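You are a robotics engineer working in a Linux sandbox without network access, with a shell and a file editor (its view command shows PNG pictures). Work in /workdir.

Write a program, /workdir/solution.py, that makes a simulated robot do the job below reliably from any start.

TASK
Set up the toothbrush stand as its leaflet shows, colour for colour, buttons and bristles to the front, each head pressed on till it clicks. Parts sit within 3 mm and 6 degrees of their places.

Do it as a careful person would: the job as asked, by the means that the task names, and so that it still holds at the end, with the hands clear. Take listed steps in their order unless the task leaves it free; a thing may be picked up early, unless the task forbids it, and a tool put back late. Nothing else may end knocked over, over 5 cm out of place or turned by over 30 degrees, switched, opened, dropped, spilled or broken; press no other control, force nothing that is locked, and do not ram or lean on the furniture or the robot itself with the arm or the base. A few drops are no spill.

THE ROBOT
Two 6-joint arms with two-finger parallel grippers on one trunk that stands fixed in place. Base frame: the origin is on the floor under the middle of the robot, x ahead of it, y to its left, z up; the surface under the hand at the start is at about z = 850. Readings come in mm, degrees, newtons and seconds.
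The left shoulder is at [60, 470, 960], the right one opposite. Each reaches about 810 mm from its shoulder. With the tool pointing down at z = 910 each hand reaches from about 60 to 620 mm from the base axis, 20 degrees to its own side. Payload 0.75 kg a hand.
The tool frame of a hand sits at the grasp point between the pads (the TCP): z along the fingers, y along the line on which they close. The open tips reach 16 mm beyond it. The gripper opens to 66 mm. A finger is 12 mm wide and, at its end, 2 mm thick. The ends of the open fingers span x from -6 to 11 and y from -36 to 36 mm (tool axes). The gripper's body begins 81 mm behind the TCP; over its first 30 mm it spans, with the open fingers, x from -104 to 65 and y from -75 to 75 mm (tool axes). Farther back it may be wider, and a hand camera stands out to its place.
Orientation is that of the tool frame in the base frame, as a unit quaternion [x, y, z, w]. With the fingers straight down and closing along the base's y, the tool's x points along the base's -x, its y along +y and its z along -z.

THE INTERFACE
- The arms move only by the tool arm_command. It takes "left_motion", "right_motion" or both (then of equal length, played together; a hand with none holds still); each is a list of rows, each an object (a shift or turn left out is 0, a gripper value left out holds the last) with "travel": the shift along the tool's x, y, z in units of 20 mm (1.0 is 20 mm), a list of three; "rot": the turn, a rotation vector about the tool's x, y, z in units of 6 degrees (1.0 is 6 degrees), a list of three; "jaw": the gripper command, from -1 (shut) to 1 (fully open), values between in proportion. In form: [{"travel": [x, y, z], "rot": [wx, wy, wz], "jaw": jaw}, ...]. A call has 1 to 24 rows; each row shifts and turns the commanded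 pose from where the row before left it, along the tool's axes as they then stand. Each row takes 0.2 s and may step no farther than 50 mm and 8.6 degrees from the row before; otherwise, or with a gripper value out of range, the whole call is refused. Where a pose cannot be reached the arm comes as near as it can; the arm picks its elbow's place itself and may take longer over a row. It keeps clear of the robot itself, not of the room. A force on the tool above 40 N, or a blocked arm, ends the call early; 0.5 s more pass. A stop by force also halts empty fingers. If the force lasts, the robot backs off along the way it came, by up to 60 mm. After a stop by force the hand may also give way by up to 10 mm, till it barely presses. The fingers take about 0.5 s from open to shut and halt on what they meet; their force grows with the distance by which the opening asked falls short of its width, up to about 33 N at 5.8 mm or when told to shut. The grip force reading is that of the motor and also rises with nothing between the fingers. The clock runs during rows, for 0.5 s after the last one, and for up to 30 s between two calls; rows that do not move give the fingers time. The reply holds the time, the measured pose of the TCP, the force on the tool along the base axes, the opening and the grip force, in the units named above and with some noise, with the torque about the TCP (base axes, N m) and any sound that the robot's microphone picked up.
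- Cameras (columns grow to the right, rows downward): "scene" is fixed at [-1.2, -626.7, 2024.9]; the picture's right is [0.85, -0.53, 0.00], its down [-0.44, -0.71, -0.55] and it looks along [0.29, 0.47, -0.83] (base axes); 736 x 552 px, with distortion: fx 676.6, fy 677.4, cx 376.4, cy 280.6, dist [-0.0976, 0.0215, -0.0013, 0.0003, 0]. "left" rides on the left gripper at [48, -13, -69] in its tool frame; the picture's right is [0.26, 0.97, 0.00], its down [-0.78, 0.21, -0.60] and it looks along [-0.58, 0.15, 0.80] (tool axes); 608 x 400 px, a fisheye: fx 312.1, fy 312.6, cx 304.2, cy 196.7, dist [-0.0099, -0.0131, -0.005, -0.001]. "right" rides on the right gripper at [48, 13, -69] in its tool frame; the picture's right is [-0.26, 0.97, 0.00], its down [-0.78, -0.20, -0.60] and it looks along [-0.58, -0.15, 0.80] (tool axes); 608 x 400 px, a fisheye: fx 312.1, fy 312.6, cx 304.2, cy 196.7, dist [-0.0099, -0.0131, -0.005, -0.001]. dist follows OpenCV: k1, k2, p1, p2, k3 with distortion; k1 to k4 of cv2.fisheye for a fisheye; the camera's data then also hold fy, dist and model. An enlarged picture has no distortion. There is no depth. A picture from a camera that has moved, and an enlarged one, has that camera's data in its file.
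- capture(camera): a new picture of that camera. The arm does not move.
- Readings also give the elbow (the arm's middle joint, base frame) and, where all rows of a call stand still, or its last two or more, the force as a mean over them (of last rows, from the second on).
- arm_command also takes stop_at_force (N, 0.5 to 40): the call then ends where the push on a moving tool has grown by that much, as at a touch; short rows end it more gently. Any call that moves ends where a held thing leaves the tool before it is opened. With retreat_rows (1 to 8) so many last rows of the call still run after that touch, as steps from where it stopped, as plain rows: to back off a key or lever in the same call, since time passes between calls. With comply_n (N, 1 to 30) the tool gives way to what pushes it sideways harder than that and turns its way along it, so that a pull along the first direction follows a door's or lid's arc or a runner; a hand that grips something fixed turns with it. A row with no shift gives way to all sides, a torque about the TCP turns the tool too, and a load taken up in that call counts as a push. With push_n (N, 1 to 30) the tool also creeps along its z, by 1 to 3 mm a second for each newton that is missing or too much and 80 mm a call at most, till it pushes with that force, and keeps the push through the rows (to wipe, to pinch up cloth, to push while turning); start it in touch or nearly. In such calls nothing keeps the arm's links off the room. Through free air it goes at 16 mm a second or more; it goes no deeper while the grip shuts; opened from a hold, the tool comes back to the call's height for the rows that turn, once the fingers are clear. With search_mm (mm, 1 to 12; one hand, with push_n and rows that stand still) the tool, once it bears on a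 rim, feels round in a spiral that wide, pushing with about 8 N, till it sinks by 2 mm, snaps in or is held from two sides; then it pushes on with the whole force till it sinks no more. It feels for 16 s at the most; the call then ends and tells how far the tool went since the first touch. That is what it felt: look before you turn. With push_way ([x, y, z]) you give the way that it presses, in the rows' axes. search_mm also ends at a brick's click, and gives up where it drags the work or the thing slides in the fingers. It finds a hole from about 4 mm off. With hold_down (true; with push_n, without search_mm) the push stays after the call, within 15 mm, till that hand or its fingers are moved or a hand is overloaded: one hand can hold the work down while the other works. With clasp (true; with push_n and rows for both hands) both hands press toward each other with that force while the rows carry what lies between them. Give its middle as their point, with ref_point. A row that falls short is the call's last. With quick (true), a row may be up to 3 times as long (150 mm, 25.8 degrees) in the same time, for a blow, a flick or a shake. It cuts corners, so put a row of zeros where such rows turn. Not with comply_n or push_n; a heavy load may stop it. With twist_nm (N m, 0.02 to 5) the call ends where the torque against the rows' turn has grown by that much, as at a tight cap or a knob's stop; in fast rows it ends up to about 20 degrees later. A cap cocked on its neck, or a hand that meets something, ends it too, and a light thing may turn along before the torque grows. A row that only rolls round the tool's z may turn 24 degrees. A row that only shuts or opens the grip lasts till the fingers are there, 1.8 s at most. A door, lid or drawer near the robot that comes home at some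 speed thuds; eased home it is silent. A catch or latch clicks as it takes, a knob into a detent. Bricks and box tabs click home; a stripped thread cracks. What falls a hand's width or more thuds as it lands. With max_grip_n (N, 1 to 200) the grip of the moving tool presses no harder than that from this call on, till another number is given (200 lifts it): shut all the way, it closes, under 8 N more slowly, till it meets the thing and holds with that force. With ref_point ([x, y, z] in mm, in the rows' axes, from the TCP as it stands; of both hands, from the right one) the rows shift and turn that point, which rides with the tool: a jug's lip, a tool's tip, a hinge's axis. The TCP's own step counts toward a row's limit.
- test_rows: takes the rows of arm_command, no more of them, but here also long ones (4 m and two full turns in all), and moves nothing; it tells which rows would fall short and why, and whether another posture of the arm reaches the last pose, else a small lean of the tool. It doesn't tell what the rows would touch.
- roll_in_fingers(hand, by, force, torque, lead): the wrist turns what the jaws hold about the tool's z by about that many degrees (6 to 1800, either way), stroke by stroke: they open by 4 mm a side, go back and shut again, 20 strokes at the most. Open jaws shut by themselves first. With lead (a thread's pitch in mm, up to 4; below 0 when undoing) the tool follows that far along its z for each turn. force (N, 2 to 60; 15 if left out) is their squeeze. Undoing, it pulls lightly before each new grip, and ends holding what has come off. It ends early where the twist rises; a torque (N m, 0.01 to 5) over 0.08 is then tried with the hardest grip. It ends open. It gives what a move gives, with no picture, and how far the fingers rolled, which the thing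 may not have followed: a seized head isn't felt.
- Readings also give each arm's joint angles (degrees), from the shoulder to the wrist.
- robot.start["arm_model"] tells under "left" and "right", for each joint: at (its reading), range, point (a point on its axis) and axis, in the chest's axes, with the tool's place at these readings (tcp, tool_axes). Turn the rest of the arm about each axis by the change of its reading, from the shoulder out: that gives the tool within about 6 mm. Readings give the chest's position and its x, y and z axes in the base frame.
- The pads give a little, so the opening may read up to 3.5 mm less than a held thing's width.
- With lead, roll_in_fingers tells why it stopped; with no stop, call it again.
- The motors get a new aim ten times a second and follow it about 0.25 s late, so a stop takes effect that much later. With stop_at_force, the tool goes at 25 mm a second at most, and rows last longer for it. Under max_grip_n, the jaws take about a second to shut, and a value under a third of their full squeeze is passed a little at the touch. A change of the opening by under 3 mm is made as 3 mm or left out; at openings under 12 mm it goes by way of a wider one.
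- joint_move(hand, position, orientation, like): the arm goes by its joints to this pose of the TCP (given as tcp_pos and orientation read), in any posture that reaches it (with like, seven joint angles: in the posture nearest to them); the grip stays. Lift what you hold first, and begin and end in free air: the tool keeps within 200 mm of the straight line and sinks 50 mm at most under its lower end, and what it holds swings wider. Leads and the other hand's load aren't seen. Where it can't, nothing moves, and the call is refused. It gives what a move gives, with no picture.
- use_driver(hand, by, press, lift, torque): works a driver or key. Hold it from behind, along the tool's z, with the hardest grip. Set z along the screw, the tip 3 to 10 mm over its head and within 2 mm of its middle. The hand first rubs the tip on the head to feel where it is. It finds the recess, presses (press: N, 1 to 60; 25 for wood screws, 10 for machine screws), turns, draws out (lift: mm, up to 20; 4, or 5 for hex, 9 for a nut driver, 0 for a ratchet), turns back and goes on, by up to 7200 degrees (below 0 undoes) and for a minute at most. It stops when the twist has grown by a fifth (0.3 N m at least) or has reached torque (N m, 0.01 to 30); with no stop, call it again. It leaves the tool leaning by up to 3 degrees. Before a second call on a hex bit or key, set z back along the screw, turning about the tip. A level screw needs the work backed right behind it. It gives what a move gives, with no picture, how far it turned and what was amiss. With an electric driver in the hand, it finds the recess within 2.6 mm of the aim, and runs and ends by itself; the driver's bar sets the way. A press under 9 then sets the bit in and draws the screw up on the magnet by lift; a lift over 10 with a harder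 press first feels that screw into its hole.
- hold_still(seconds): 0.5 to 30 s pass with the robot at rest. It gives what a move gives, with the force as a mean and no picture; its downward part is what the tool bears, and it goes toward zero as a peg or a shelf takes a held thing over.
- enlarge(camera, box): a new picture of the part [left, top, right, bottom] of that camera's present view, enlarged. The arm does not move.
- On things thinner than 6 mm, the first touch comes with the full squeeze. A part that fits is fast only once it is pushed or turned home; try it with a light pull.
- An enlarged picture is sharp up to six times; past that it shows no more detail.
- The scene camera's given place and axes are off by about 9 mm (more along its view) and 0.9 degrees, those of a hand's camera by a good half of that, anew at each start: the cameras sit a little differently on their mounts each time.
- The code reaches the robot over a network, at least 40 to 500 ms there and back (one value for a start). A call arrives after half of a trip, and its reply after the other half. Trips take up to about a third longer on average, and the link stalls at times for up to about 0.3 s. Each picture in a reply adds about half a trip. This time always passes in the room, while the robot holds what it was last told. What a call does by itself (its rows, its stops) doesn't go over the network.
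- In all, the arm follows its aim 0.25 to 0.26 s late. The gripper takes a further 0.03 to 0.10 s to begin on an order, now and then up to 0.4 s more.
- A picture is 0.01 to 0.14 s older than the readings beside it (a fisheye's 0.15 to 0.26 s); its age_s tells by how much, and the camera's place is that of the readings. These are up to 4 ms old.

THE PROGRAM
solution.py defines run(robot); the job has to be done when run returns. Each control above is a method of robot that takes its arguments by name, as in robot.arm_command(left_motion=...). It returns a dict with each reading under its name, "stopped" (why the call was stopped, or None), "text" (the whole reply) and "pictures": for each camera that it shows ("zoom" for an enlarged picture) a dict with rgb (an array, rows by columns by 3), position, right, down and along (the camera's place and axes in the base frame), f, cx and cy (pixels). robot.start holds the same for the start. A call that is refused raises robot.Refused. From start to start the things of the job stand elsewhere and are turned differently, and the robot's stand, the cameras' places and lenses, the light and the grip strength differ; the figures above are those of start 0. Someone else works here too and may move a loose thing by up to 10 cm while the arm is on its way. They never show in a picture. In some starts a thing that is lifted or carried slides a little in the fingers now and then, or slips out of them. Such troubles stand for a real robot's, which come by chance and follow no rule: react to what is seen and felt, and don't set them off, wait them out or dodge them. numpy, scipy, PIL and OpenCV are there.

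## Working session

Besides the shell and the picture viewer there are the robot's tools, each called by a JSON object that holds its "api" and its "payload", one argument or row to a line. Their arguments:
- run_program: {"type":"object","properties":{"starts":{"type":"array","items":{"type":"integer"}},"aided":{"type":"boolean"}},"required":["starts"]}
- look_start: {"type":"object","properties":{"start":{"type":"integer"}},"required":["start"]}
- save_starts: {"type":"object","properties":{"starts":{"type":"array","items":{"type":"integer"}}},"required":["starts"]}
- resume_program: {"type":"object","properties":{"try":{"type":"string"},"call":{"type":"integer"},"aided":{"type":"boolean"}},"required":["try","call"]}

Start 0 reads:
clock: 0.0
left_tcp_pos: [288.6, 206.0, 1104.1]
left_orientation: [0.001, 1.0, 0.008, -0.006]
left_force: [0.3, -1.1, -0.3]
left_wrist_torque: [0.0, -0.02, 0.0]
left_gripper_width: 66.1
left_gripper_force: 0.0
left_joint angles: [49.1, -0.6, 0.0, 82.4, 0.0, 99.4, 49.0]
left_elbow: [97.0, 427.0, 1261.0]
right_tcp_pos: [275.0, -89.6, 1101.1]
right_orientation: [-0.002, 1.0, -0.01, -0.006]
right_force: [-1.6, -0.1, 0.2]
right_wrist_torque: [0.0, -0.03, -0.01]
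right_gripper_width: 66.1
right_gripper_force: 0.2
right_joint angles: [60.5, 18.4, 0.0, 57.2, 0.1, 105.8, 60.2]
right_elbow: [133.9, -339.2, 1225.9]
chest position: [0.1, 0.1, 960.1]
chest axes: [[1.0, 0.0, 0.0], [0.0, 1.0, 0.0], [0.0, 0.0, 1.0]]
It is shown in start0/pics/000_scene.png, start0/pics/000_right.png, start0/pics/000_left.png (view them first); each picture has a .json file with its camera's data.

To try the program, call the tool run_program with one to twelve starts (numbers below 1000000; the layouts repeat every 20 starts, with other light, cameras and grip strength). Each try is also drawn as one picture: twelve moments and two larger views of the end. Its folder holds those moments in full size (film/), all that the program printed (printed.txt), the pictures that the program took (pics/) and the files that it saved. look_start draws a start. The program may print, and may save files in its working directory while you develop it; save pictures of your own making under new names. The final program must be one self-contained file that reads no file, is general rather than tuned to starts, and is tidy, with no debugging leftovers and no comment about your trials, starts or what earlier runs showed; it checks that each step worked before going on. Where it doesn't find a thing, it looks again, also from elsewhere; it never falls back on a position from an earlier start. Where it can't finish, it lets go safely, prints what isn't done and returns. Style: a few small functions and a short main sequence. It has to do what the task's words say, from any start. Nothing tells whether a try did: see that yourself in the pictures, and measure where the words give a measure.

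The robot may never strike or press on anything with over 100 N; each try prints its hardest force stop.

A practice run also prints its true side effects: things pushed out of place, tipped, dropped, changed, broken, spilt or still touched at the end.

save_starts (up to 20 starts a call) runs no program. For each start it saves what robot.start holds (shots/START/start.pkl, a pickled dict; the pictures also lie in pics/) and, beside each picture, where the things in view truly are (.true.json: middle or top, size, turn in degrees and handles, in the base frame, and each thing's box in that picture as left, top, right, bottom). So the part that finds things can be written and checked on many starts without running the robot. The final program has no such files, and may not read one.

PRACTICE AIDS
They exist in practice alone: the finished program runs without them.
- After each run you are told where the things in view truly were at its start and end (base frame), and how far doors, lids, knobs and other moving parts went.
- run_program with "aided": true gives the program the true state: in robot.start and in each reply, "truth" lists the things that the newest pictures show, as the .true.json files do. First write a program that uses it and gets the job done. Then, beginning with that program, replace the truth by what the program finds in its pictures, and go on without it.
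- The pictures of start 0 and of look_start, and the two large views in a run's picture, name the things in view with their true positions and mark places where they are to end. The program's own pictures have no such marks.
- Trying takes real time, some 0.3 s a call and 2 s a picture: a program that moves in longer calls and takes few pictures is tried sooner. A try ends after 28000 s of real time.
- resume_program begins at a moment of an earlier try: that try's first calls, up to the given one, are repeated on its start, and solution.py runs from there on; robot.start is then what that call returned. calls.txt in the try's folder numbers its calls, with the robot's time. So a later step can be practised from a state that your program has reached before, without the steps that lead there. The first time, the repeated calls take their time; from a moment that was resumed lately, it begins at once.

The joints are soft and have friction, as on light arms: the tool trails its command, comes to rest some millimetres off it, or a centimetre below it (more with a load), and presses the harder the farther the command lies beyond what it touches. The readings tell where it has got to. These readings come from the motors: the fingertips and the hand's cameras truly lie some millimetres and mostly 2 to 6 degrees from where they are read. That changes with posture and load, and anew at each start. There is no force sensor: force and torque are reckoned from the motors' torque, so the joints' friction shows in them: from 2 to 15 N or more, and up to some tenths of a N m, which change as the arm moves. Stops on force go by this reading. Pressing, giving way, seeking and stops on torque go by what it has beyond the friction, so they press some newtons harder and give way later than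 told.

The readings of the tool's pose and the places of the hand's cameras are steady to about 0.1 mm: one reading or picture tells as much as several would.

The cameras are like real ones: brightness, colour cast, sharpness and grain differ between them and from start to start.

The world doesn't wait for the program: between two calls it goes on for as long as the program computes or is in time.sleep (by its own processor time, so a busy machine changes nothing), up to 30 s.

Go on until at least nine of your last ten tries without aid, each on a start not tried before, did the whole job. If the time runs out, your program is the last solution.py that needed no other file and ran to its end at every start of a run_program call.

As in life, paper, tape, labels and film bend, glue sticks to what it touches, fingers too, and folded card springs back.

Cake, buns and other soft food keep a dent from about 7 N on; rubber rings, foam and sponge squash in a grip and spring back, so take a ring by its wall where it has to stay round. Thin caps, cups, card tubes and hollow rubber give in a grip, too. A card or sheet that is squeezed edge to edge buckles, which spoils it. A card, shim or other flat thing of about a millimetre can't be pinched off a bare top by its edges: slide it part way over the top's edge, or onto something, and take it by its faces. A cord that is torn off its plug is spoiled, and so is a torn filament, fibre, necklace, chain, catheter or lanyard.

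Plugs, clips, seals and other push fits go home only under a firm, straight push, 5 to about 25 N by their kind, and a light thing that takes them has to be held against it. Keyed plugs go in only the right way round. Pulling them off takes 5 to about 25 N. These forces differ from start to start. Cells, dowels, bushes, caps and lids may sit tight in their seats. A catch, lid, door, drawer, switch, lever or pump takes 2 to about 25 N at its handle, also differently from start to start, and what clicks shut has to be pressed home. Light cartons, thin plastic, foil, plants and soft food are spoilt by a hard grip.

```bash
cd /workdir; ls -laR . | head -50; cat start0/pics/*.json; nproc; free -g; python3 -V; pip list 2>/dev/null
```

```text
.:
total 16
drwxr-xr-x  4 agent agent 4096 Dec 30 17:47 .
drwxr-xr-x 22 root  root  4096 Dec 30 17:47 ..
drwxr-xr-x  2 agent agent 4096 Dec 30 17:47 pics
drwxr-xr-x  3 agent agent 4096 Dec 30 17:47 start0

./pics:
total 8
drwxr-xr-x 2 agent agent 4096 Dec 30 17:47 .
drwxr-xr-x 4 agent agent 4096 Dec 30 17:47 ..

./start0:
total 12
drwxr-xr-x 3 agent agent 4096 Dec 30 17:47 .
drwxr-xr-x 4 agent agent 4096 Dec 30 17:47 ..
drwxr-xr-x 2 agent agent 4096 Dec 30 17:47 pics

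./start0/pics:
total 1420
drwxr-xr-x 2 agent agent   4096 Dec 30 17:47 .
drwxr-xr-x 3 agent agent   4096 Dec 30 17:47 ..
-rw-r--r-- 1 agent agent    271 Jan  1  1970 000_left.json
-rw-r--r-- 1 agent agent 355283 Jan  1  1970 000_left.png
-rw-r--r-- 1 agent agent    270 Jan  1  1970 000_right.json
-rw-r--r-- 1 agent agent 361696 Jan  1  1970 000_right.png
-rw-r--r-- 1 agent agent    275 Jan  1  1970 000_scene.json
-rw-r--r-- 1 agent agent 711142 Jan  1  1970 000_scene.png
{"position": [242.3, 191.9, 1173.8], "right": [-0.2551, 0.9668, 0.0184], "down": [0.7841, 0.1957, 0.589], "along": [0.5658, 0.1647, -0.808], "f": 312.1, "cx": 304.2, "cy": 196.7, "fy": 312.6, "dist": [-0.0099, -0.0131, -0.005, -0.001], "model": "fisheye", "age_s": 0.187}{"position": [227.6, -75.1, 1170.0], "right": [0.2509, 0.9678, -0.022], "down": [0.7848, -0.19, 0.59], "along": [0.5667, -0.1653, -0.8072], "f": 312.1, "cx": 304.2, "cy": 196.7, "fy": 312.6, "dist": [-0.0099, -0.0131, -0.005, -0.001], "model": "fisheye", "age_s": 0.252}{"position": [-1.2, -626.7, 2024.9], "right": [0.8468, -0.5319, 0.0], "down": [-0.4437, -0.7065, -0.5513], "along": [0.2932, 0.4669, -0.8343], "f": 676.6, "cx": 376.4, "cy": 280.6, "fy": 677.4, "dist": [-0.0976, 0.0215, -0.0013, 0.0003, 0], "model": "radial", "age_s": 0.108}2
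               total        used        free      shared  buff/cache   available
Mem:               3           0           3           0           0           3
Swap:              0           0           0
Python 3.13.15
```

View /workdir/start0/pics/000_scene.png

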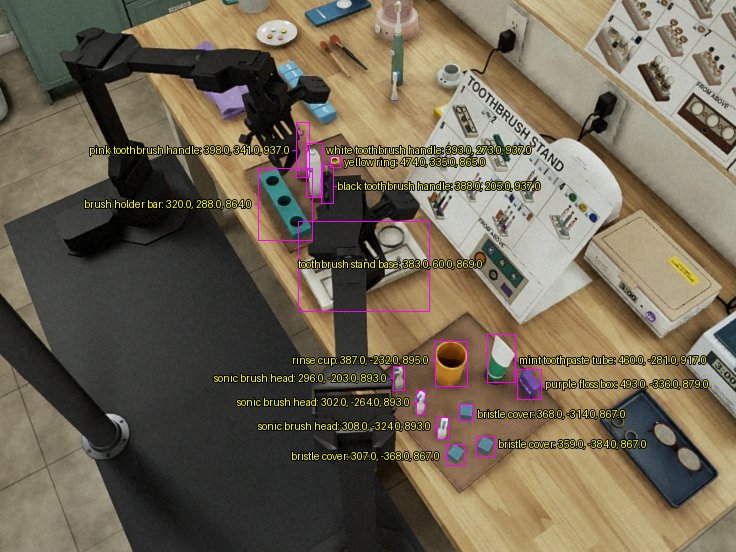

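View /workdir/start0/pics/000_right.png

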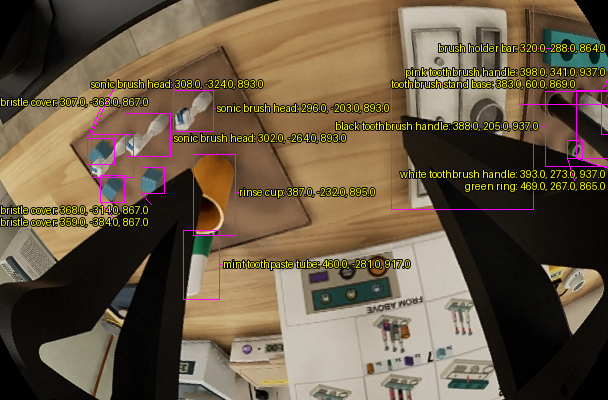

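View /workdir/start0/pics/000_left.png

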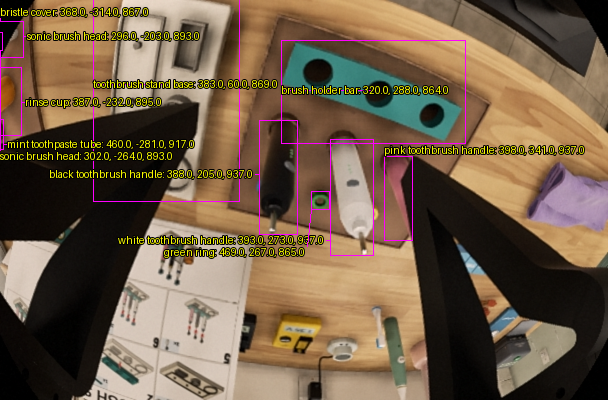

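{"api": "save_starts", "payload": {
  "starts": [0,1,2,3,4,5,6,7,8,9,10,11,12,13,14,15,16,17,18,19]
}}

```text
shots/0: start.pkl, pics/000_scene.true.json, pics/000_right.true.json, pics/000_left.true.json
shots/1: start.pkl, pics/000_scene.true.json, pics/000_right.true.json, pics/000_left.true.json
shots/2: start.pkl, pics/000_scene.true.json, pics/000_right.true.json, pics/000_left.true.json
shots/3: start.pkl, pics/000_scene.true.json, pics/000_right.true.json, pics/000_left.true.json
shots/4: start.pkl, pics/000_scene.true.json, pics/000_right.true.json, pics/000_left.true.json
shots/5: start.pkl, pics/000_scene.true.json, pics/000_right.true.json, pics/000_left.true.json
shots/6: start.pkl, pics/000_scene.true.json, pics/000_right.true.json, pics/000_left.true.json
shots/7: start.pkl, pics/000_scene.true.json, pics/000_right.true.json, pics/000_left.true.json
shots/8: start.pkl, pics/000_scene.true.json, pics/000_right.true.json, pics/000_left.true.json
shots/9: start.pkl, pics/000_scene.true.json, pics/000_right.true.json, pics/000_left.true.json
shots/10: start.pkl, pics/000_scene.true.json, pics/000_right.true.json, pics/000_left.true.json
shots/11: start.pkl, pics/000_scene.true.json, pics/000_right.true.json, pics/000_left.true.json
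shots/12: start.pkl, pics/000_scene.true.json, pics/000_right.true.json, pics/000_left.true.json
shots/13: start.pkl, pics/000_scene.true.json, pics/000_right.true.json, pics/000_left.true.json
shots/14: start.pkl, pics/000_scene.true.json, pics/000_right.true.json, pics/000_left.true.json
shots/15: start.pkl, pics/000_scene.true.json, pics/000_right.true.json, pics/000_left.true.json
shots/16: start.pkl, pics/000_scene.true.json, pics/000_right.true.json, pics/000_left.true.json
shots/17: start.pkl, pics/000_scene.true.json, pics/000_right.true.json, pics/000_left.true.json
shots/18: start.pkl, pics/000_scene.true.json, pics/000_right.true.json, pics/000_left.true.json
shots/19: start.pkl, pics/000_scene.true.json, pics/000_right.true.json, pics/000_left.true.json
```

{"api": "look_start", "payload": {
  "start": 1
}}

```text
clock: 0.0
left_tcp_pos: [261.0, 126.6, 1098.6]
left_orientation: [0.002, 1.0, 0.009, -0.006]
left_force: [0.6, 1.0, 0.2]
left_wrist_torque: [0.01, 0.01, -0.01]
left_gripper_width: 65.9
left_gripper_force: 0.0
left_joint angles: [59.7, 9.2, 0.0, 70.8, 0.1, 101.2, 59.5]
left_elbow: [114.0, 378.2, 1247.0]
right_tcp_pos: [264.1, -118.0, 1067.2]
right_orientation: [-0.002, 1.0, -0.008, -0.005]
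right_force: [0.6, -0.2, 0.2]
right_wrist_torque: [-0.01, 0.02, 0.0]
right_gripper_width: 65.9
right_gripper_force: 0.0
right_joint angles: [59.9, 10.2, 0.0, 75.6, 0.1, 95.4, 59.6]
right_elbow: [116.0, -373.0, 1244.9]
chest position: [-0.2, -0.1, 960.2]
chest axes: [[1.0, 0.0, 0.0], [0.0, 1.0, 0.0], [0.0, 0.0, 1.0]]
pictures: runs/002_start1/pics/000_scene.png, runs/002_start1/pics/000_right.png, runs/002_start1/pics/000_left.png
```

```bash
cd /workdir; ls -R shots/0 runs; cat shots/0/pics/000_scene.true.json; python3 -c "
import pickle
d=pickle.load(open('shots/0/start.pkl','rb'))
for k,v in d.items():
    if k=='pictures':
        for c,p in v.items(): print(c,{a:(b if a!='rgb' else b.shape) for a,b in p.items()})
    else: print(k,v)
"; python3 -c "
import numpy, scipy, cv2, PIL; print(numpy.__version__, scipy.__version__, cv2.__version__, PIL.__version__)
import matplotlib"; which gcc g++ cc clang
```

```text
runs:
002_start1

runs/002_start1:
pics

runs/002_start1/pics:
000_left.json
000_left.png
000_right.json
000_right.png
000_scene.json
000_scene.png

shots/0:
pics
start.pkl

shots/0/pics:
000_left.json
000_left.png
000_left.true.json
000_right.json
000_right.png
000_right.true.json
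000_scene.json
000_scene.png
000_scene.true.json
{"time_s": 0.0, "things": [{"name": "toothbrush stand base", "centre": [383.0, 60.0, 869.0], "size": [240.0, 120.0, 38.0], "yaw": 175.0, "tilt": 0, "foot_top_z": [850.0, 888.0], "box": [298, 221, 429, 311]}, {"name": "brush holder bar", "centre": [320.0, 288.0, 864.0], "size": [190.0, 44.0, 18.0], "yaw": -94.0, "tilt": 0, "foot_top_z": [855.0, 873.0], "box": [258, 168, 312, 240]}, {"name": "white toothbrush handle", "centre": [393.0, 273.0, 937.0], "size": [28.0, 28.0, 165.0], "yaw": -69.0, "tilt": 0, "foot_top_z": [855.0, 1020.0], "box": [306, 143, 322, 197]}, {"name": "bristle cover", "centre": [368.0, -314.0, 867.0], "size": [21.0, 21.0, 24.0], "yaw": 140.0, "tilt": 0, "foot_top_z": [855.0, 879.0], "box": [459, 404, 473, 421]}, {"name": "black toothbrush handle", "centre": [388.0, 205.0, 937.0], "size": [28.0, 28.0, 165.0], "yaw": -124.0, "tilt": 0, "foot_top_z": [855.0, 1020.0], "box": [321, 165, 333, 203]}, {"name": "yellow ring", "centre": [474.0, 335.0, 865.0], "size": [22.0, 21.0, 9.0], "yaw": -94.0, "tilt": 0, "foot_top_z": [861.0, 870.0], "box": [330, 156, 340, 167]}, {"name": "bristle cover", "centre": [307.0, -368.0, 867.0], "size": [21.0, 21.0, 24.0], "yaw": 18.0, "tilt": 0, "foot_top_z": [855.0, 879.0], "box": [446, 444, 464, 465]}, {"name": "pink toothbrush handle", "centre": [398.0, 341.0, 937.0], "size": [28.0, 28.0, 165.0], "yaw": -84.0, "tilt": 0, "foot_top_z": [855.0, 1020.0], "box": [296, 122, 309, 177]}, {"name": "green ring", "centre": [469.0, 267.0, 865.0], "size": [22.0, 21.0, 9.0], "yaw": -94.0, "tilt": 0, "foot_top_z": [861.0, 870.0]}, {"name": "bristle cover", "centre": [359.0, -384.0, 867.0], "size": [21.0, 21.0, 24.0], "yaw": 116.0, "tilt": 0, "foot_top_z": [855.0, 879.0], "box": [476, 436, 494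, 456]}, {"name": "rinse cup", "centre": [387.0, -232.0, 895.0], "size": [56.0, 56.0, 80.0], "yaw": 12.0, "tilt": 0, "foot_top_z": [855.0, 935.0], "box": [435, 341, 467, 386]}, {"name": "mint toothpaste tube", "centre": [460.0, -281.0, 917.0], "size": [47.0, 32.0, 124.0], "yaw": -84.0, "tilt": 0, "foot_top_z": [855.0, 979.0], "box": [487, 334, 515, 382]}, {"name": "purple floss box", "centre": [493.0, -336.0, 879.0], "size": [42.0, 18.0, 48.0], "yaw": 89.0, "tilt": 0, "foot_top_z": [855.0, 903.0], "box": [517, 369, 541, 399]}, {"name": "sonic brush head", "centre": [296.0, -203.0, 893.0], "size": [15.0, 19.0, 76.0], "yaw": -104.0, "tilt": 0, "foot_top_z": [855.0, 931.0], "box": [393, 366, 404, 390]}, {"name": "sonic brush head", "centre": [302.0, -264.0, 893.0], "size": [15.0, 19.0, 76.0], "yaw": -69.0, "tilt": 0, "foot_top_z": [855.0, 931.0], "box": [416, 390, 425, 414]}, {"name": "sonic brush head", "centre": [308.0, -324.0, 893.0], "size": [15.0, 19.0, 76.0], "yaw": -44.0, "tilt": 0, "foot_top_z": [855.0, 931.0], "box": [437, 417, 448, 439]}]}stopped None
text clock: 0.0
left_tcp_pos: [288.6, 206.0, 1104.1]
left_orientation: [0.001, 1.0, 0.008, -0.006]
left_force: [0.3, -1.1, -0.3]
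left_wrist_torque: [0.0, -0.02, 0.0]
left_gripper_width: 66.1
left_gripper_force: 0.0
left_joint angles: [49.1, -0.6, 0.0, 82.4, 0.0, 99.4, 49.0]
left_elbow: [97.0, 427.0, 1261.0]
right_tcp_pos: [275.0, -89.6, 1101.1]
right_orientation: [-0.002, 1.0, -0.01, -0.006]
right_force: [-1.6, -0.1, 0.2]
right_wrist_torque: [0.0, -0.03, -0.01]
right_gripper_width: 66.1
right_gripper_force: 0.2
right_joint angles: [60.5, 18.4, 0.0, 57.2, 0.1, 105.8, 60.2]
right_elbow: [133.9, -339.2, 1225.9]
chest position: [0.1, 0.1, 960.1]
chest axes: [[1.0, 0.0, 0.0], [0.0, 1.0, 0.0], [0.0, 0.0, 1.0]]
clock 0.0
left_tcp_pos [288.6, 206.0, 1104.1]
left_orientation [0.001, 1.0, 0.008, -0.006]
left_force [0.3, -1.1, -0.3]
left_wrist_torque [0.0, -0.02, 0.0]
left_gripper_width 66.1
left_gripper_force 0.0
left_joint angles [49.1, -0.6, 0.0, 82.4, 0.0, 99.4, 49.0]
left_elbow [97.0, 427.0, 1261.0]
right_tcp_pos [275.0, -89.6, 1101.1]
right_orientation [-0.002, 1.0, -0.01, -0.006]
right_force [-1.6, -0.1, 0.2]
right_wrist_torque [0.0, -0.03, -0.01]
right_gripper_width 66.1
right_gripper_force 0.2
right_joint angles [60.5, 18.4, 0.0, 57.2, 0.1, 105.8, 60.2]
right_elbow [133.9, -339.2, 1225.9]
chest position [0.1, 0.1, 960.1]
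chest axes [[1.0, 0.0, 0.0], [0.0, 1.0, 0.0], [0.0, 0.0, 1.0]]
scene {'position': array([-1.2000e+00, -6.2670e+02,  2.0249e+03]), 'right': array([ 0.8468, -0.5319,  0.    ]), 'down': array([-0.4437, -0.7065, -0.5513]), 'along': array([ 0.2932,  0.4669, -0.8343]), 'f': 676.6, 'cx': 376.4, 'cy': 280.6, 'fy': 677.4, 'dist': array([-0.0976,  0.0215, -0.0013,  0.0003,  0.    ]), 'model': 'radial', 'age_s': 0.108, 'rgb': (552, 736, 3)}
right {'position': array([ 227.6,  -75.1, 1170. ]), 'right': array([ 0.2509,  0.9678, -0.022 ]), 'down': array([ 0.7848, -0.19  ,  0.59  ]), 'along': array([ 0.5667, -0.1653, -0.8072]), 'f': 312.1, 'cx': 304.2, 'cy': 196.7, 'fy': 312.6, 'dist': array([-0.0099, -0.0131, -0.005 , -0.001 ]), 'model': 'fisheye', 'age_s': 0.252, 'rgb': (400, 608, 3)}
left {'position': array([ 242.3,  191.9, 1173.8]), 'right': array([-0.2551,  0.9668,  0.0184]), 'down': array([0.7841, 0.1957, 0.589 ]), 'along': array([ 0.5658,  0.1647, -0.808 ]), 'f': 312.1, 'cx': 304.2, 'cy': 196.7, 'fy': 312.6, 'dist': array([-0.0099, -0.0131, -0.005 , -0.001 ]), 'model': 'fisheye', 'age_s': 0.187, 'rgb': (400, 608, 3)}
arm_model {'left': {'at': [49.11, -0.63, 0.01, 82.36, -0.01, 99.39, 49.0], 'range': [[-175.0, 175.0], [-104.0, 70.0], [0.0, 0.0], [2.0, 178.0], [-175.0, 175.0], [-105.0, 126.0], [-175.0, 175.0]], 'point': [[60.0, 470.0, -48.1], [60.0, 470.0, 0.0], [60.0, 470.0, 0.0], [96.8, 427.5, 300.6], [226.4, 277.8, 329.4], [291.1, 203.0, 343.8], [289.8, 204.6, 239.1]], 'axis': [[0.0, 0.0, -1.0], [0.756, 0.6546, 0.0], [0.0, 0.0, 0.0], [0.756, 0.6546, 0.0], [-0.6478, 0.7481, -0.1438], [0.756, 0.6546, 0.0002], [0.0127, -0.015, 0.9998]], 'slides': [False, False, False, False, False, False, False], 'tcp': [288.7, 206.0, 144.1], 'tool_axes': [[-0.9999, 0.0011, 0.0119], [0.0013, 0.9999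, 0.015], [-0.0119, 0.015, -0.9998]]}, 'right': {'at': [60.52, 18.35, 0.01, 57.22, 0.08, 105.77, 60.24], 'range': [[-175.0, 175.0], [-104.0, 70.0], [0.0, 0.0], [2.0, 178.0], [-175.0, 175.0], [-105.0, 126.0], [-175.0, 175.0]], 'point': [[60.0, -470.0, -48.0], [60.0, -470.0, 0.0], [60.0, -470.0, 0.0], [134.3, -338.6, 266.0], [229.6, -170.0, 315.8], [277.3, -85.7, 340.8], [275.9, -87.7, 236.0]], 'axis': [[0.0, 0.0, 1.0], [-0.8705, 0.4921, 0.0], [0.0, 0.0, 0.0], [-0.8705, 0.4921, 0.0], [0.4766, 0.8431, 0.2492], [-0.8707, 0.4918, 0.0014], [-0.0127, -0.0196, -0.9997]], 'slides': [False, False, False, False, False, False, False], 'tcp': [274.8, -89.6, 141.1], 'tool_axes': [[-0.9999, -0.0043, 0.012], [-0.0046, 0.9998, -0.0196], [-0.0119, -0.0196, -0.9997]]}}
2.3.5 1.16.1 4.12.0 12.3.0Traceback (most recent call last):
  File "<string>", line 3, in <module>
    import matplotlib
ModuleNotFoundError: No module named 'matplotlib'
which: no gcc in (/usr/local/sbin:/usr/local/bin:/usr/sbin:/usr/bin:/sbin:/bin)
which: no g++ in (/usr/local/sbin:/usr/local/bin:/usr/sbin:/usr/bin:/sbin:/bin)
which: no cc in (/usr/local/sbin:/usr/local/bin:/usr/sbin:/usr/bin:/sbin:/bin)
which: no clang in (/usr/local/sbin:/usr/local/bin:/usr/sbin:/usr/bin:/sbin:/bin)
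```

View /workdir/runs/002_start1/pics/000_scene.png

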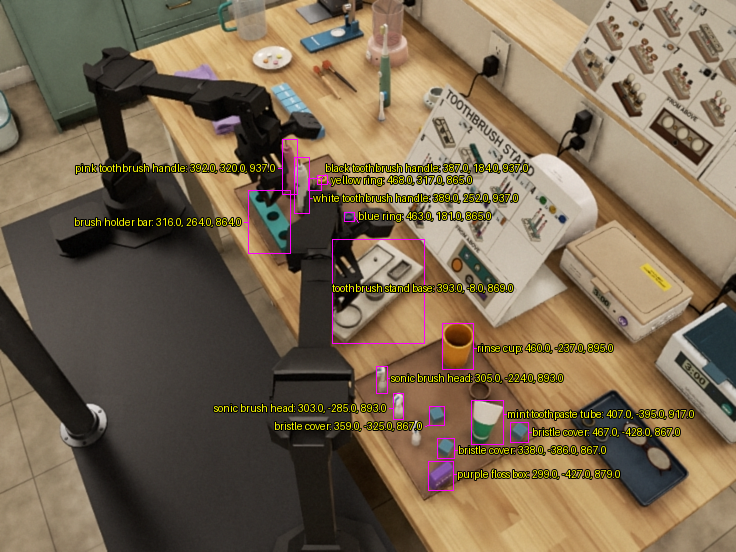

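```bash
cd /workdir; python3 -c "
import json,glob
for s in range(20):
    T={}
    for c in ['scene','left','right']:
        for t in json.load(open(f'shots/{s}/pics/000_{c}.true.json'))['things']:
            T[(t['name'],tuple(t['centre']))]=t
    print('---',s)
    print('; '.join(f\"{k[0].replace('toothbrush ','').replace('sonic brush ','').replace('bristle ','')} {int(k[1][0])},{int(k[1][1])} y{int(t['yaw'])}\" for k,t in sorted(T.items())))
"
cat > solution.py <<'EOF'
import numpy as np
def run(robot):
    r=robot.enlarge(camera="scene", box=[400,60,600,330])
    print(r['text'])
    r=robot.enlarge(camera="scene", box=[420,100,530,210])
    r=robot.enlarge(camera="scene", box=[490,130,600,240])
    r=robot.enlarge(camera="scene", box=[400,150,510,260])
    r=robot.enlarge(camera="scene", box=[450,210,560,320])
    r=robot.enlarge(camera="right", box=[270,240,470,400])
    print({k:(v if k!='rgb' else v.shape) for k,v in r['pictures']['zoom'].items()})
    r=robot.enlarge(camera="right", box=[380,0,540,200])
    r=robot.enlarge(camera="right", box=[80,80,240,220])
    r=robot.enlarge(camera="left", box=[240,100,420,260])
EOF
```

```text
--- 0
black handle 388,205 y-124; cover 307,-368 y18; cover 359,-384 y116; cover 368,-314 y140; brush holder bar 320,288 y-94; green ring 469,267 y-94; mint toothpaste tube 460,-281 y-84; pink handle 398,341 y-84; purple floss box 493,-336 y89; rinse cup 387,-232 y12; head 296,-203 y-104; head 302,-264 y-69; head 308,-324 y-44; stand base 383,60 y175; white handle 393,273 y-69; yellow ring 474,335 y-94
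--- 1
black handle 387,184 y-122; blue ring 463,181 y-92; cover 338,-386 y114; cover 359,-325 y-98; cover 467,-428 y16; brush holder bar 316,264 y-92; green ring 465,249 y-92; mint toothpaste tube 407,-395 y133; pink handle 392,320 y-82; purple floss box 299,-427 y-175; rinse cup 460,-237 y-92; head 303,-285 y-77; head 305,-224 y-112; stand base 393,-8 y17; white handle 389,252 y-67; yellow ring 468,317 y-92
--- 2
black handle 491,310 y-115; blue ring 566,316 y-85; cover 451,-313 y-64; cover 464,-152 y105; cover 580,-297 y93; brush holder bar 411,382 y-85; green ring 561,384 y-85; mint toothpaste tube 506,-205 y-158; pink handle 480,446 y-75; purple floss box 520,-263 y-102; rinse cup 532,-104 y-30; head 414,-118 y-104; head 420,-179 y-69; stand base 453,38 y-6; white handle 485,378 y-60; yellow ring 555,452 y-85
--- 3
black handle 432,155 y-122; blue ring 508,153 y-92; cover 353,-452 y140; cover 411,-341 y35; cover 438,-272 y-90; brush holder bar 360,235 y-92; green ring 510,221 y-92; mint toothpaste tube 522,-365 y-90; pink handle 436,291 y-82; purple floss box 446,-461 y-76; rinse cup 515,-288 y-49; head 366,-332 y-75; head 366,-271 y-110; stand base 438,-42 y163; white handle 434,223 y-67; yellow ring 512,289 y-92
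--- 4
black handle 436,205 y-119; blue ring 512,206 y-89; cover 397,-409 y-27; cover 457,-405 y-172; cover 545,-213 y-149; brush holder bar 360,281 y-89; green ring 510,274 y-89; mint toothpaste tube 568,-333 y-144; pink handle 433,341 y-79; purple floss box 496,-360 y26; rinse cup 453,-223 y-54; head 373,-231 y-107; head 376,-292 y-72; stand base 444,-1 y111; white handle 434,273 y-64; yellow ring 509,342 y-89
--- 5
black handle 382,263 y-126; blue ring 457,255 y-96; cover 362,-355 y-59; cover 406,-183 y-99; cover 429,-290 y-40; brush holder bar 317,349 y-96; green ring 465,323 y-96; mint toothpaste tube 473,-289 y-99; pink handle 396,399 y-86; purple floss box 448,-397 y-13; rinse cup 507,-186 y79; head 325,-231 y-84; head 335,-171 y-119; stand base 387,44 y59; white handle 389,331 y-71; yellow ring 472,390 y-96
--- 6
black handle 446,217 y-118; blue ring 522,220 y-88; cover 412,-226 y27; cover 439,-397 y-17; cover 537,-354 y-105; brush holder bar 369,292 y-88; green ring 519,288 y-88; mint toothpaste tube 510,-302 y-85; pink handle 440,353 y-78; purple floss box 483,-363 y-49; rinse cup 502,-217 y-85; head 346,-224 y-105; head 352,-284 y-70; stand base 446,58 y-180; white handle 443,285 y-63; yellow ring 516,356 y-88
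--- 7
black handle 484,185 y-124; blue ring 560,181 y-94; cover 408,-376 y51; cover 471,-374 y-75; cover 498,-281 y-41; brush holder bar 416,268 y-94; green ring 565,248 y-94; mint toothpaste tube 566,-314 y-95; pink handle 493,321 y-84; purple floss box 472,-197 y-164; rinse cup 584,-221 y-137; head 414,-268 y-80; head 420,-207 y-115; stand base 496,-10 y-143; white handle 489,253 y-69; yellow ring 569,316 y-94
--- 8
black handle 443,229 y-119; blue ring 519,230 y-89; cover 409,-257 y-177; cover 431,-213 y-69; cover 458,-307 y120; brush holder bar 367,306 y-89; green ring 517,298 y-89; mint toothpaste tube 519,-254 y-86; pink handle 440,365 y-79; purple floss box 539,-315 y4; rinse cup 535,-152 y171; head 358,-171 y-106; head 362,-232 y-71; head 366,-292 y-46; stand base 456,-4 y15; white handle 441,297 y-64
--- 9
black handle 434,234 y-118; blue ring 510,237 y-88; cover 425,-368 y-154; cover 482,-284 y2; cover 538,-353 y-95; brush holder bar 357,309 y-88; green ring 507,305 y-88; mint toothpaste tube 522,-265 y-90; pink handle 428,370 y-78; purple floss box 376,-359 y172; rinse cup 522,-180 y-90; head 366,-232 y-75; head 366,-171 y-110; stand base 451,47 y171; white handle 431,302 y-63; yellow ring 504,373 y-88
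--- 10
black handle 442,202 y-120; blue ring 518,202 y-90; cover 354,-413 y71; cover 408,-292 y164; cover 462,-247 y179; brush holder bar 381,32 y72; green ring 518,270 y-90; mint toothpaste tube 472,-332 y-14; pink handle 442,338 y-80; purple floss box 417,-331 y167; rinse cup 523,-244 y-99; head 361,-271 y-84; head 371,-210 y-119; stand base 523,18 y92; white handle 442,270 y-65; yellow ring 518,338 y-90
--- 11
black handle 394,308 y-120; blue ring 470,308 y-90; cover 406,-300 y135; cover 501,-190 y-116; cover 522,-308 y139; brush holder bar 320,119 y101; green ring 470,376 y-90; mint toothpaste tube 332,-330 y-174; pink handle 394,444 y-80; purple floss box 454,-219 y75; rinse cup 432,-128 y-19; head 323,-137 y-106; head 327,-198 y-71; stand base 466,63 y-93; white handle 394,376 y-65; yellow ring 470,444 y-90
--- 12
black handle 398,262 y-117; blue ring 474,266 y-87; cover 345,-373 y28; cover 356,-152 y-97; cover 409,-179 y21; brush holder bar 314,315 y92; green ring 470,334 y-87; mint toothpaste tube 506,-254 y130; pink handle 391,398 y-77; purple floss box 436,-343 y106; rinse cup 472,-180 y-90; head 316,-232 y-75; head 316,-171 y-110; stand base 390,86 y10; white handle 394,330 y-62; yellow ring 467,402 y-87
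--- 13
black handle 434,202 y-122; blue ring 510,199 y-92; cover 458,-395 y-98; cover 476,-291 y134; cover 477,-228 y-97; brush holder bar 364,283 y-92; green ring 513,267 y-92; mint toothpaste tube 527,-388 y-38; pink handle 440,338 y-82; purple floss box 422,-340 y-21; rinse cup 550,-250 y174; head 370,-283 y-78; head 373,-222 y-113; stand base 429,-38 y-27; white handle 437,270 y-67; yellow ring 516,335 y-92
--- 14
black handle 433,267 y-121; blue ring 509,266 y-91; cover 422,-222 y84; cover 440,-159 y19; cover 528,-239 y-3; brush holder bar 361,347 y-91; green ring 511,334 y-91; mint toothpaste tube 439,-369 y71; pink handle 436,403 y-81; purple floss box 510,-330 y-50; rinse cup 522,-187 y-93; head 364,-232 y-78; head 367,-171 y-113; stand base 437,-2 y12; white handle 435,335 y-66; yellow ring 512,402 y-91
--- 15
black handle 386,115 y-123; blue ring 462,111 y-93; cover 357,-341 y150; cover 403,-308 y41; cover 407,-376 y85; brush holder bar 316,196 y-93; green ring 465,179 y-93; mint toothpaste tube 397,-510 y140; pink handle 393,251 y-83; purple floss box 488,-515 y87; rinse cup 472,-330 y-90; head 316,-382 y-75; head 316,-321 y-110; stand base 422,-93 y-59; white handle 389,183 y-68; yellow ring 469,247 y-93
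--- 16
black handle 397,234 y-116; blue ring 473,239 y-86; cover 309,-359 y61; cover 403,-204 y-131; cover 472,-157 y-153; brush holder bar 318,328 y-82; green ring 468,307 y-86; mint toothpaste tube 494,-229 y-104; pink handle 388,370 y-76; purple floss box 407,-339 y91; rinse cup 402,-148 y80; head 312,-219 y-78; head 315,-158 y-113; stand base 384,-4 y16; white handle 393,302 y-61; yellow ring 464,375 y-86
--- 17
black handle 431,195 y-123; blue ring 506,191 y-93; cover 409,-336 y45; cover 444,-212 y-92; cover 606,-327 y178; brush holder bar 361,277 y-93; green ring 510,259 y-93; mint toothpaste tube 455,-397 y-17; pink handle 438,331 y-83; purple floss box 528,-388 y61; rinse cup 507,-233 y-42; head 370,-270 y-77; head 372,-209 y-112; stand base 425,-14 y109; white handle 434,263 y-68; yellow ring 514,327 y-93
--- 18
black handle 397,208 y-119; blue ring 473,210 y-89; cover 287,-421 y98; cover 361,-237 y-82; cover 370,-384 y-48; brush holder bar 321,285 y-89; green ring 472,278 y-89; mint toothpaste tube 457,-317 y-82; pink handle 394,344 y-79; purple floss box 384,-318 y-146; rinse cup 445,-233 y-82; head 290,-246 y-102; head 298,-307 y-67; stand base 377,19 y162; white handle 396,276 y-64; yellow ring 470,346 y-89
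--- 19
black handle 437,260 y-119; blue ring 513,262 y-89; cover 378,-339 y10; cover 406,-243 y88; cover 495,-359 y81; brush holder bar 361,336 y-89; green ring 511,330 y-89; mint toothpaste tube 438,-362 y-7; pink handle 434,396 y-79; purple floss box 546,-352 y25; rinse cup 522,-180 y-90; head 366,-232 y-75; head 366,-171 y-110; stand base 443,54 y81; white handle 435,328 y-64; yellow ring 510,398 y-89
```

{"api": "run_program", "payload": {
  "starts": [0],
  "aided": true
}}

```text
start 0: the program ran to its end; ended at 2 s after 9 calls; force stops 0; side effects: none; picture: runs/003_start0/film.png
truly, at the start (base frame, mm): toothbrush stand base middle [383.0, 60.0, 869.0], turned 175.0 degrees; brush holder bar middle [320.0, 288.0, 864.0], turned -94.0 degrees; white toothbrush handle middle [393.0, 273.0, 937.0], turned -69.0 degrees; bristle cover middle [368.0, -314.0, 867.0], turned 140.0 degrees; black toothbrush handle middle [388.0, 205.0, 937.0], turned -124.0 degrees; yellow ring middle [474.0, 335.0, 865.0], turned -94.0 degrees; bristle cover middle [307.0, -368.0, 867.0], turned 18.0 degrees; pink toothbrush handle middle [398.0, 341.0, 937.0], turned -84.0 degrees; green ring middle [469.0, 267.0, 865.0], turned -94.0 degrees; bristle cover middle [359.0, -384.0, 867.0], turned 116.0 degrees; rinse cup middle [387.0, -232.0, 895.0], turned 12.0 degrees; mint toothpaste tube middle [460.0, -281.0, 917.0], turned -84.0 degrees; purple floss box middle [493.0, -336.0, 879.0], turned 89.0 degrees; sonic brush head middle [296.0, -203.0, 893.0], turned -104.0 degrees; sonic brush head middle [302.0, -264.0, 893.0], turned -69.0 degrees; sonic brush head middle [308.0, -324.0, 893.0], turned -44.0 degrees
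truly, at the end (base frame, mm): toothbrush stand base middle [383.0, 60.0, 869.0], turned 175.0 degrees; brush holder bar middle [320.0, 288.0, 864.0], turned -94.0 degrees; white toothbrush handle middle [393.0, 273.0, 937.0], turned -69.0 degrees; blue ring middle [464.0, 200.0, 865.0], turned -94.0 degrees; bristle cover middle [368.0, -314.0, 867.0], turned 140.0 degrees; black toothbrush handle middle [388.0, 205.0, 937.0], turned -124.0 degrees; yellow ring middle [474.0, 335.0, 865.0], turned -94.0 degrees; bristle cover middle [307.0, -368.0, 867.0], turned 18.0 degrees; pink toothbrush handle middle [398.0, 341.0, 937.0], turned -84.0 degrees; green ring middle [469.0, 267.0, 865.0], turned -94.0 degrees; bristle cover middle [359.0, -384.0, 867.0], turned 116.0 degrees; rinse cup middle [387.0, -232.0, 895.0], turned 12.0 degrees; mint toothpaste tube middle [460.0, -281.0, 917.0], turned -84.0 degrees; purple floss box middle [493.0, -336.0, 879.0], turned 89.0 degrees; sonic brush head middle [296.0, -203.0, 893.0], turned -104.0 degrees; sonic brush head middle [302.0, -264.0, 893.0], turned -69.0 degrees
2.00 times; it has an f, cx and cy of its own
{'position': array([ 227.7,  -74.9, 1169.9]), 'right': array([ 0.2509,  0.9678, -0.0204]), 'down': array([ 0.7843, -0.1909,  0.5903]), 'along': array([ 0.5674, -0.1641, -0.8069]), 'f': 710.7, 'cx': 92.2, 'cy': -61.5, 'age_s': 0.244, 'rgb': (608, 608, 3)}
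```

```bash
cd /workdir; ls -R runs/003_start0; cat runs/003_start0/calls.txt; cat runs/003_start0/printed.txt
```

```text
runs/003_start0:
calls.txt
film
film.png
pics
printed.txt
solution.py

runs/003_start0/film:
00_0s.png
01_0s.png
02_0s.png
03_0s.png
04_0s.png
05_0s.png
06_2s.png
07_2s.png
08_2s.png
09_2s.png
10_2s.png
11_2s.png

runs/003_start0/pics:
000_left.json
000_left.png
000_right.json
000_right.png
000_scene.json
000_scene.png
001_zoom.json
001_zoom.png
002_zoom.json
002_zoom.png
003_zoom.json
003_zoom.png
004_zoom.json
004_zoom.png
005_zoom.json
005_zoom.png
006_zoom.json
006_zoom.png
007_zoom.json
007_zoom.png
008_zoom.json
008_zoom.png
009_zoom.json
009_zoom.png
1 0.1 s enlarge
2 0.3 s enlarge
3 0.5 s enlarge
4 0.7 s enlarge
5 0.9 s enlarge
6 1.1 s enlarge
7 1.3 s enlarge
8 1.5 s enlarge
9 1.7 s enlarge
2.00 times; it has an f, cx and cy of its own
{'position': array([ 227.7,  -74.9, 1169.9]), 'right': array([ 0.2509,  0.9678, -0.0204]), 'down': array([ 0.7843, -0.1909,  0.5903]), 'along': array([ 0.5674, -0.1641, -0.8069]), 'f': 710.7, 'cx': 92.2, 'cy': -61.5, 'age_s': 0.244, 'rgb': (608, 608, 3)}
```

View /workdir/runs/003_start0/film.png

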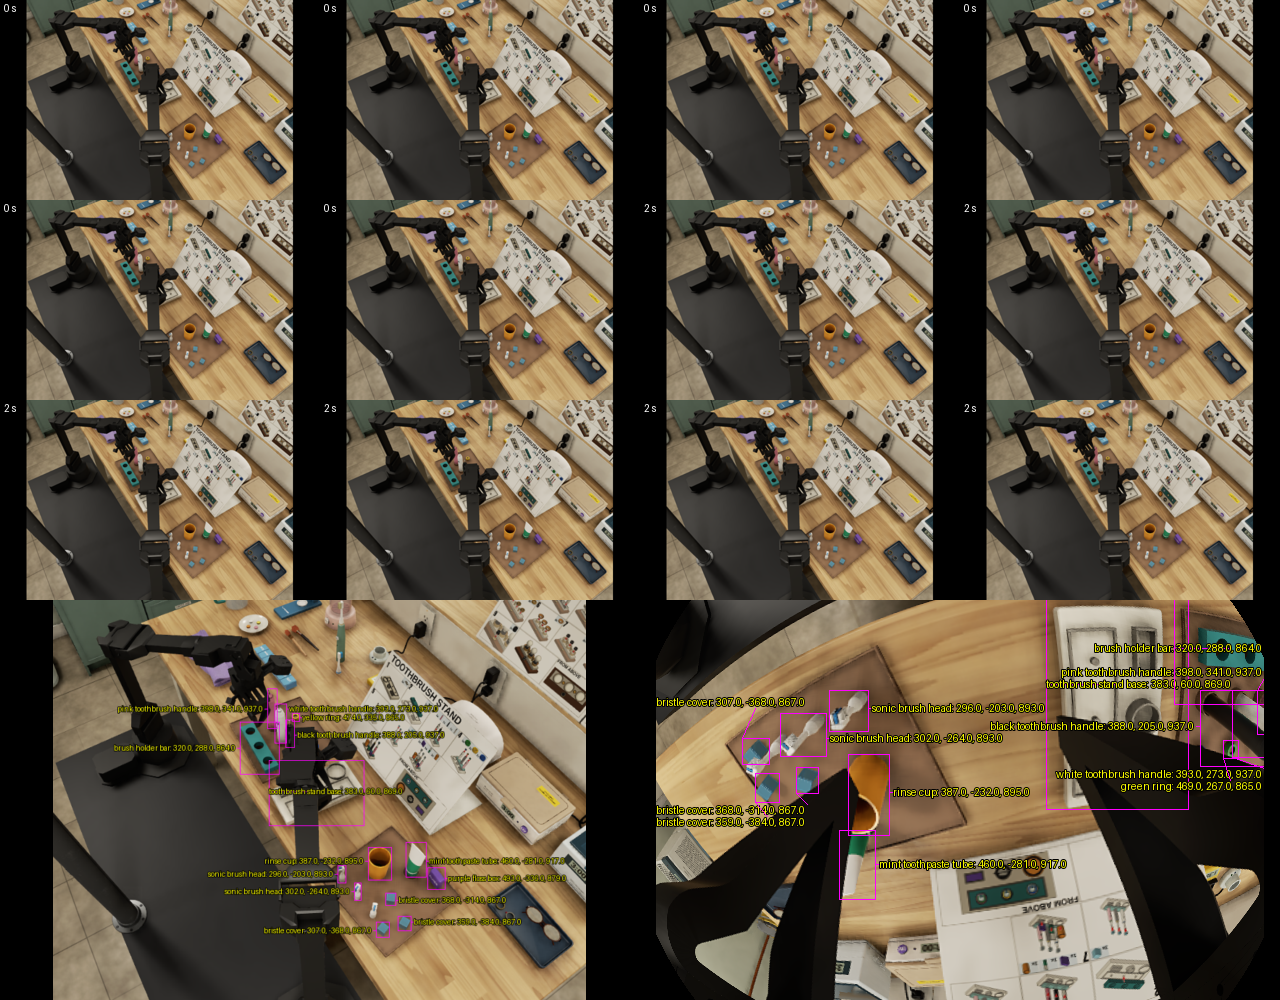

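View /workdir/runs/003_start0/pics/001_zoom.png

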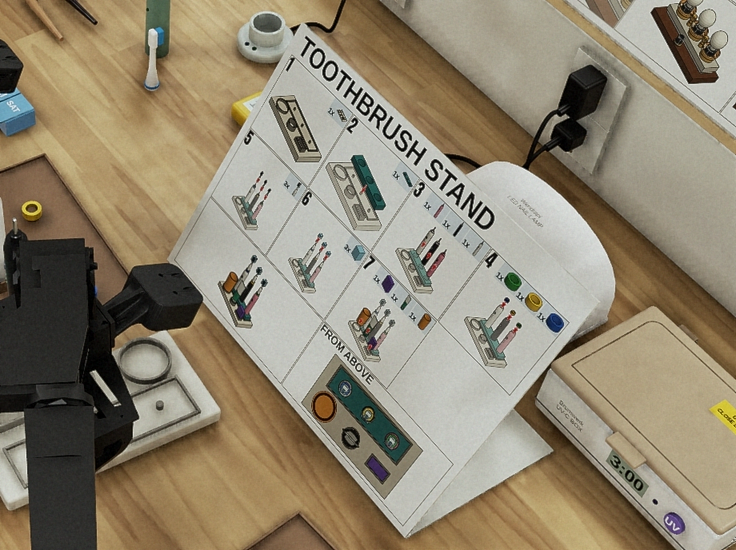

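View /workdir/runs/003_start0/pics/002_zoom.png

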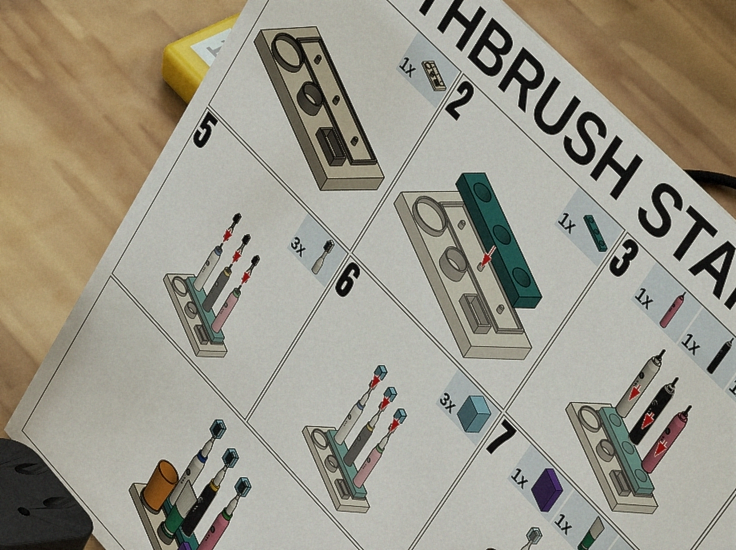

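View /workdir/runs/003_start0/pics/006_zoom.png

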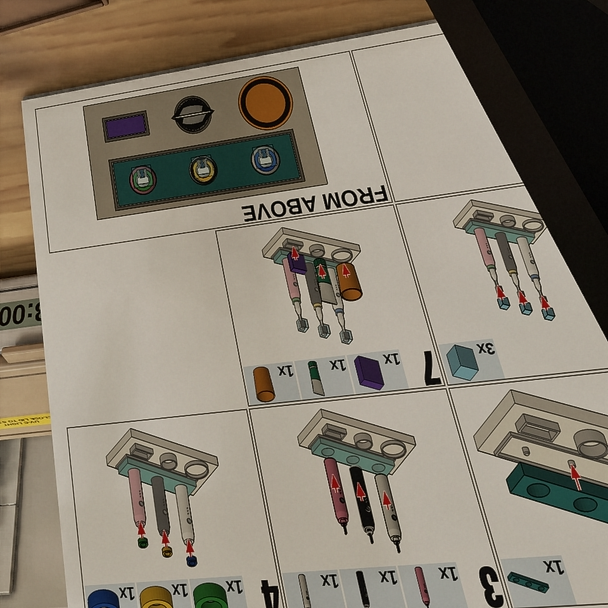

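View /workdir/runs/003_start0/pics/007_zoom.png

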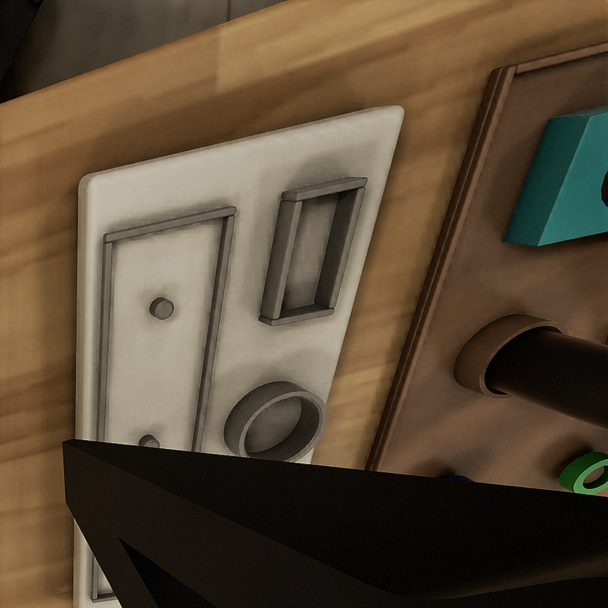

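View /workdir/runs/003_start0/pics/008_zoom.png

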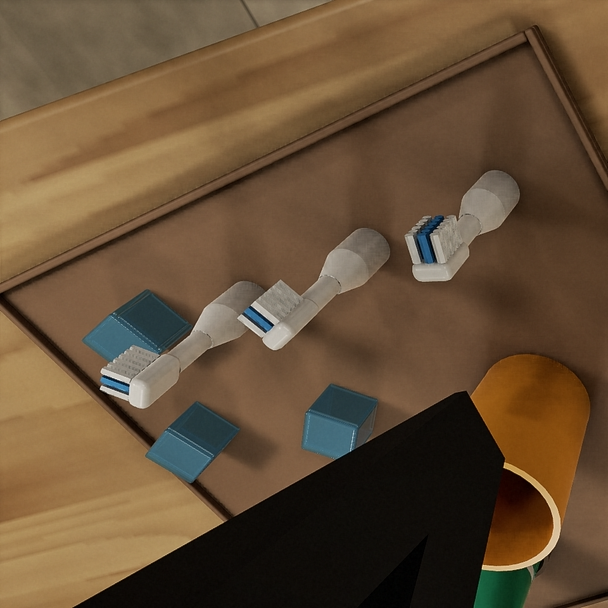

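View /workdir/runs/003_start0/pics/009_zoom.png

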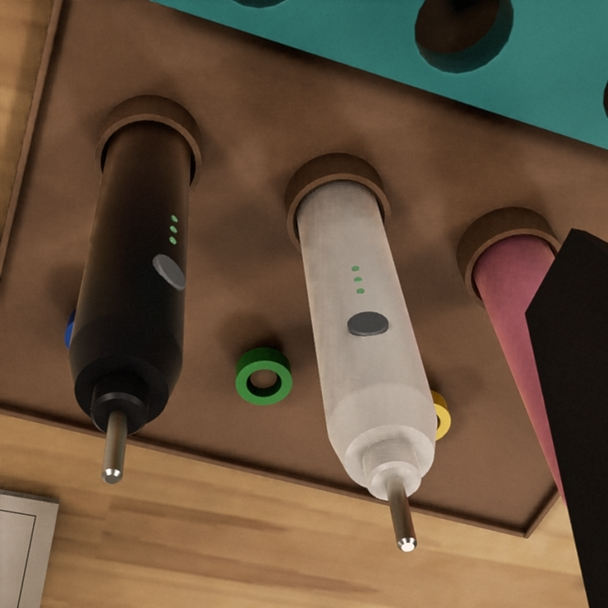

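```bash
cd /workdir; mkdir -p tmp; cat > mont.py <<'EOF'
import sys, cv2, numpy as np
def mont(ims, cols, size=None, labels=None):
    ims=[cv2.imread(i) if isinstance(i,str) else i for i in ims]
    if size: ims=[cv2.resize(i,(size,int(i.shape[0]*size/i.shape[1])),interpolation=cv2.INTER_AREA) for i in ims]
    h=max(i.shape[0] for i in ims); w=max(i.shape[1] for i in ims)
    rows=(len(ims)+cols-1)//cols
    M=np.zeros((rows*h,cols*w,3),np.uint8)
    for k,i in enumerate(ims):
        if i.ndim==2: i=cv2.cvtColor(i,cv2.COLOR_GRAY2BGR)
        y,x=(k//cols)*h,(k%cols)*w
        M[y:y+i.shape[0],x:x+i.shape[1]]=i
        if labels: cv2.putText(M,str(labels[k]),(x+4,y+16),0,0.5,(0,255,255),1)
    return M
if __name__=='__main__':
    out,cols,size=sys.argv[1],int(sys.argv[2]),int(sys.argv[3])
    fs=sys.argv[4:]
    cv2.imwrite(out,mont(fs,cols,size or None,[f.split('/')[-1][:-4] for f in fs]))
EOF
python3 -c "
from mont import *
ims=[cv2.imread(f'shots/{s}/pics/000_scene.png')[40:520,200:680] for s in range(20)]
cv2.imwrite('tmp/m1.png',mont(ims[:12],4,440,list(range(12))))
cv2.imwrite('tmp/m2.png',mont(ims[12:],4,440,list(range(12,20))))
"
```

```text
(no output)
```

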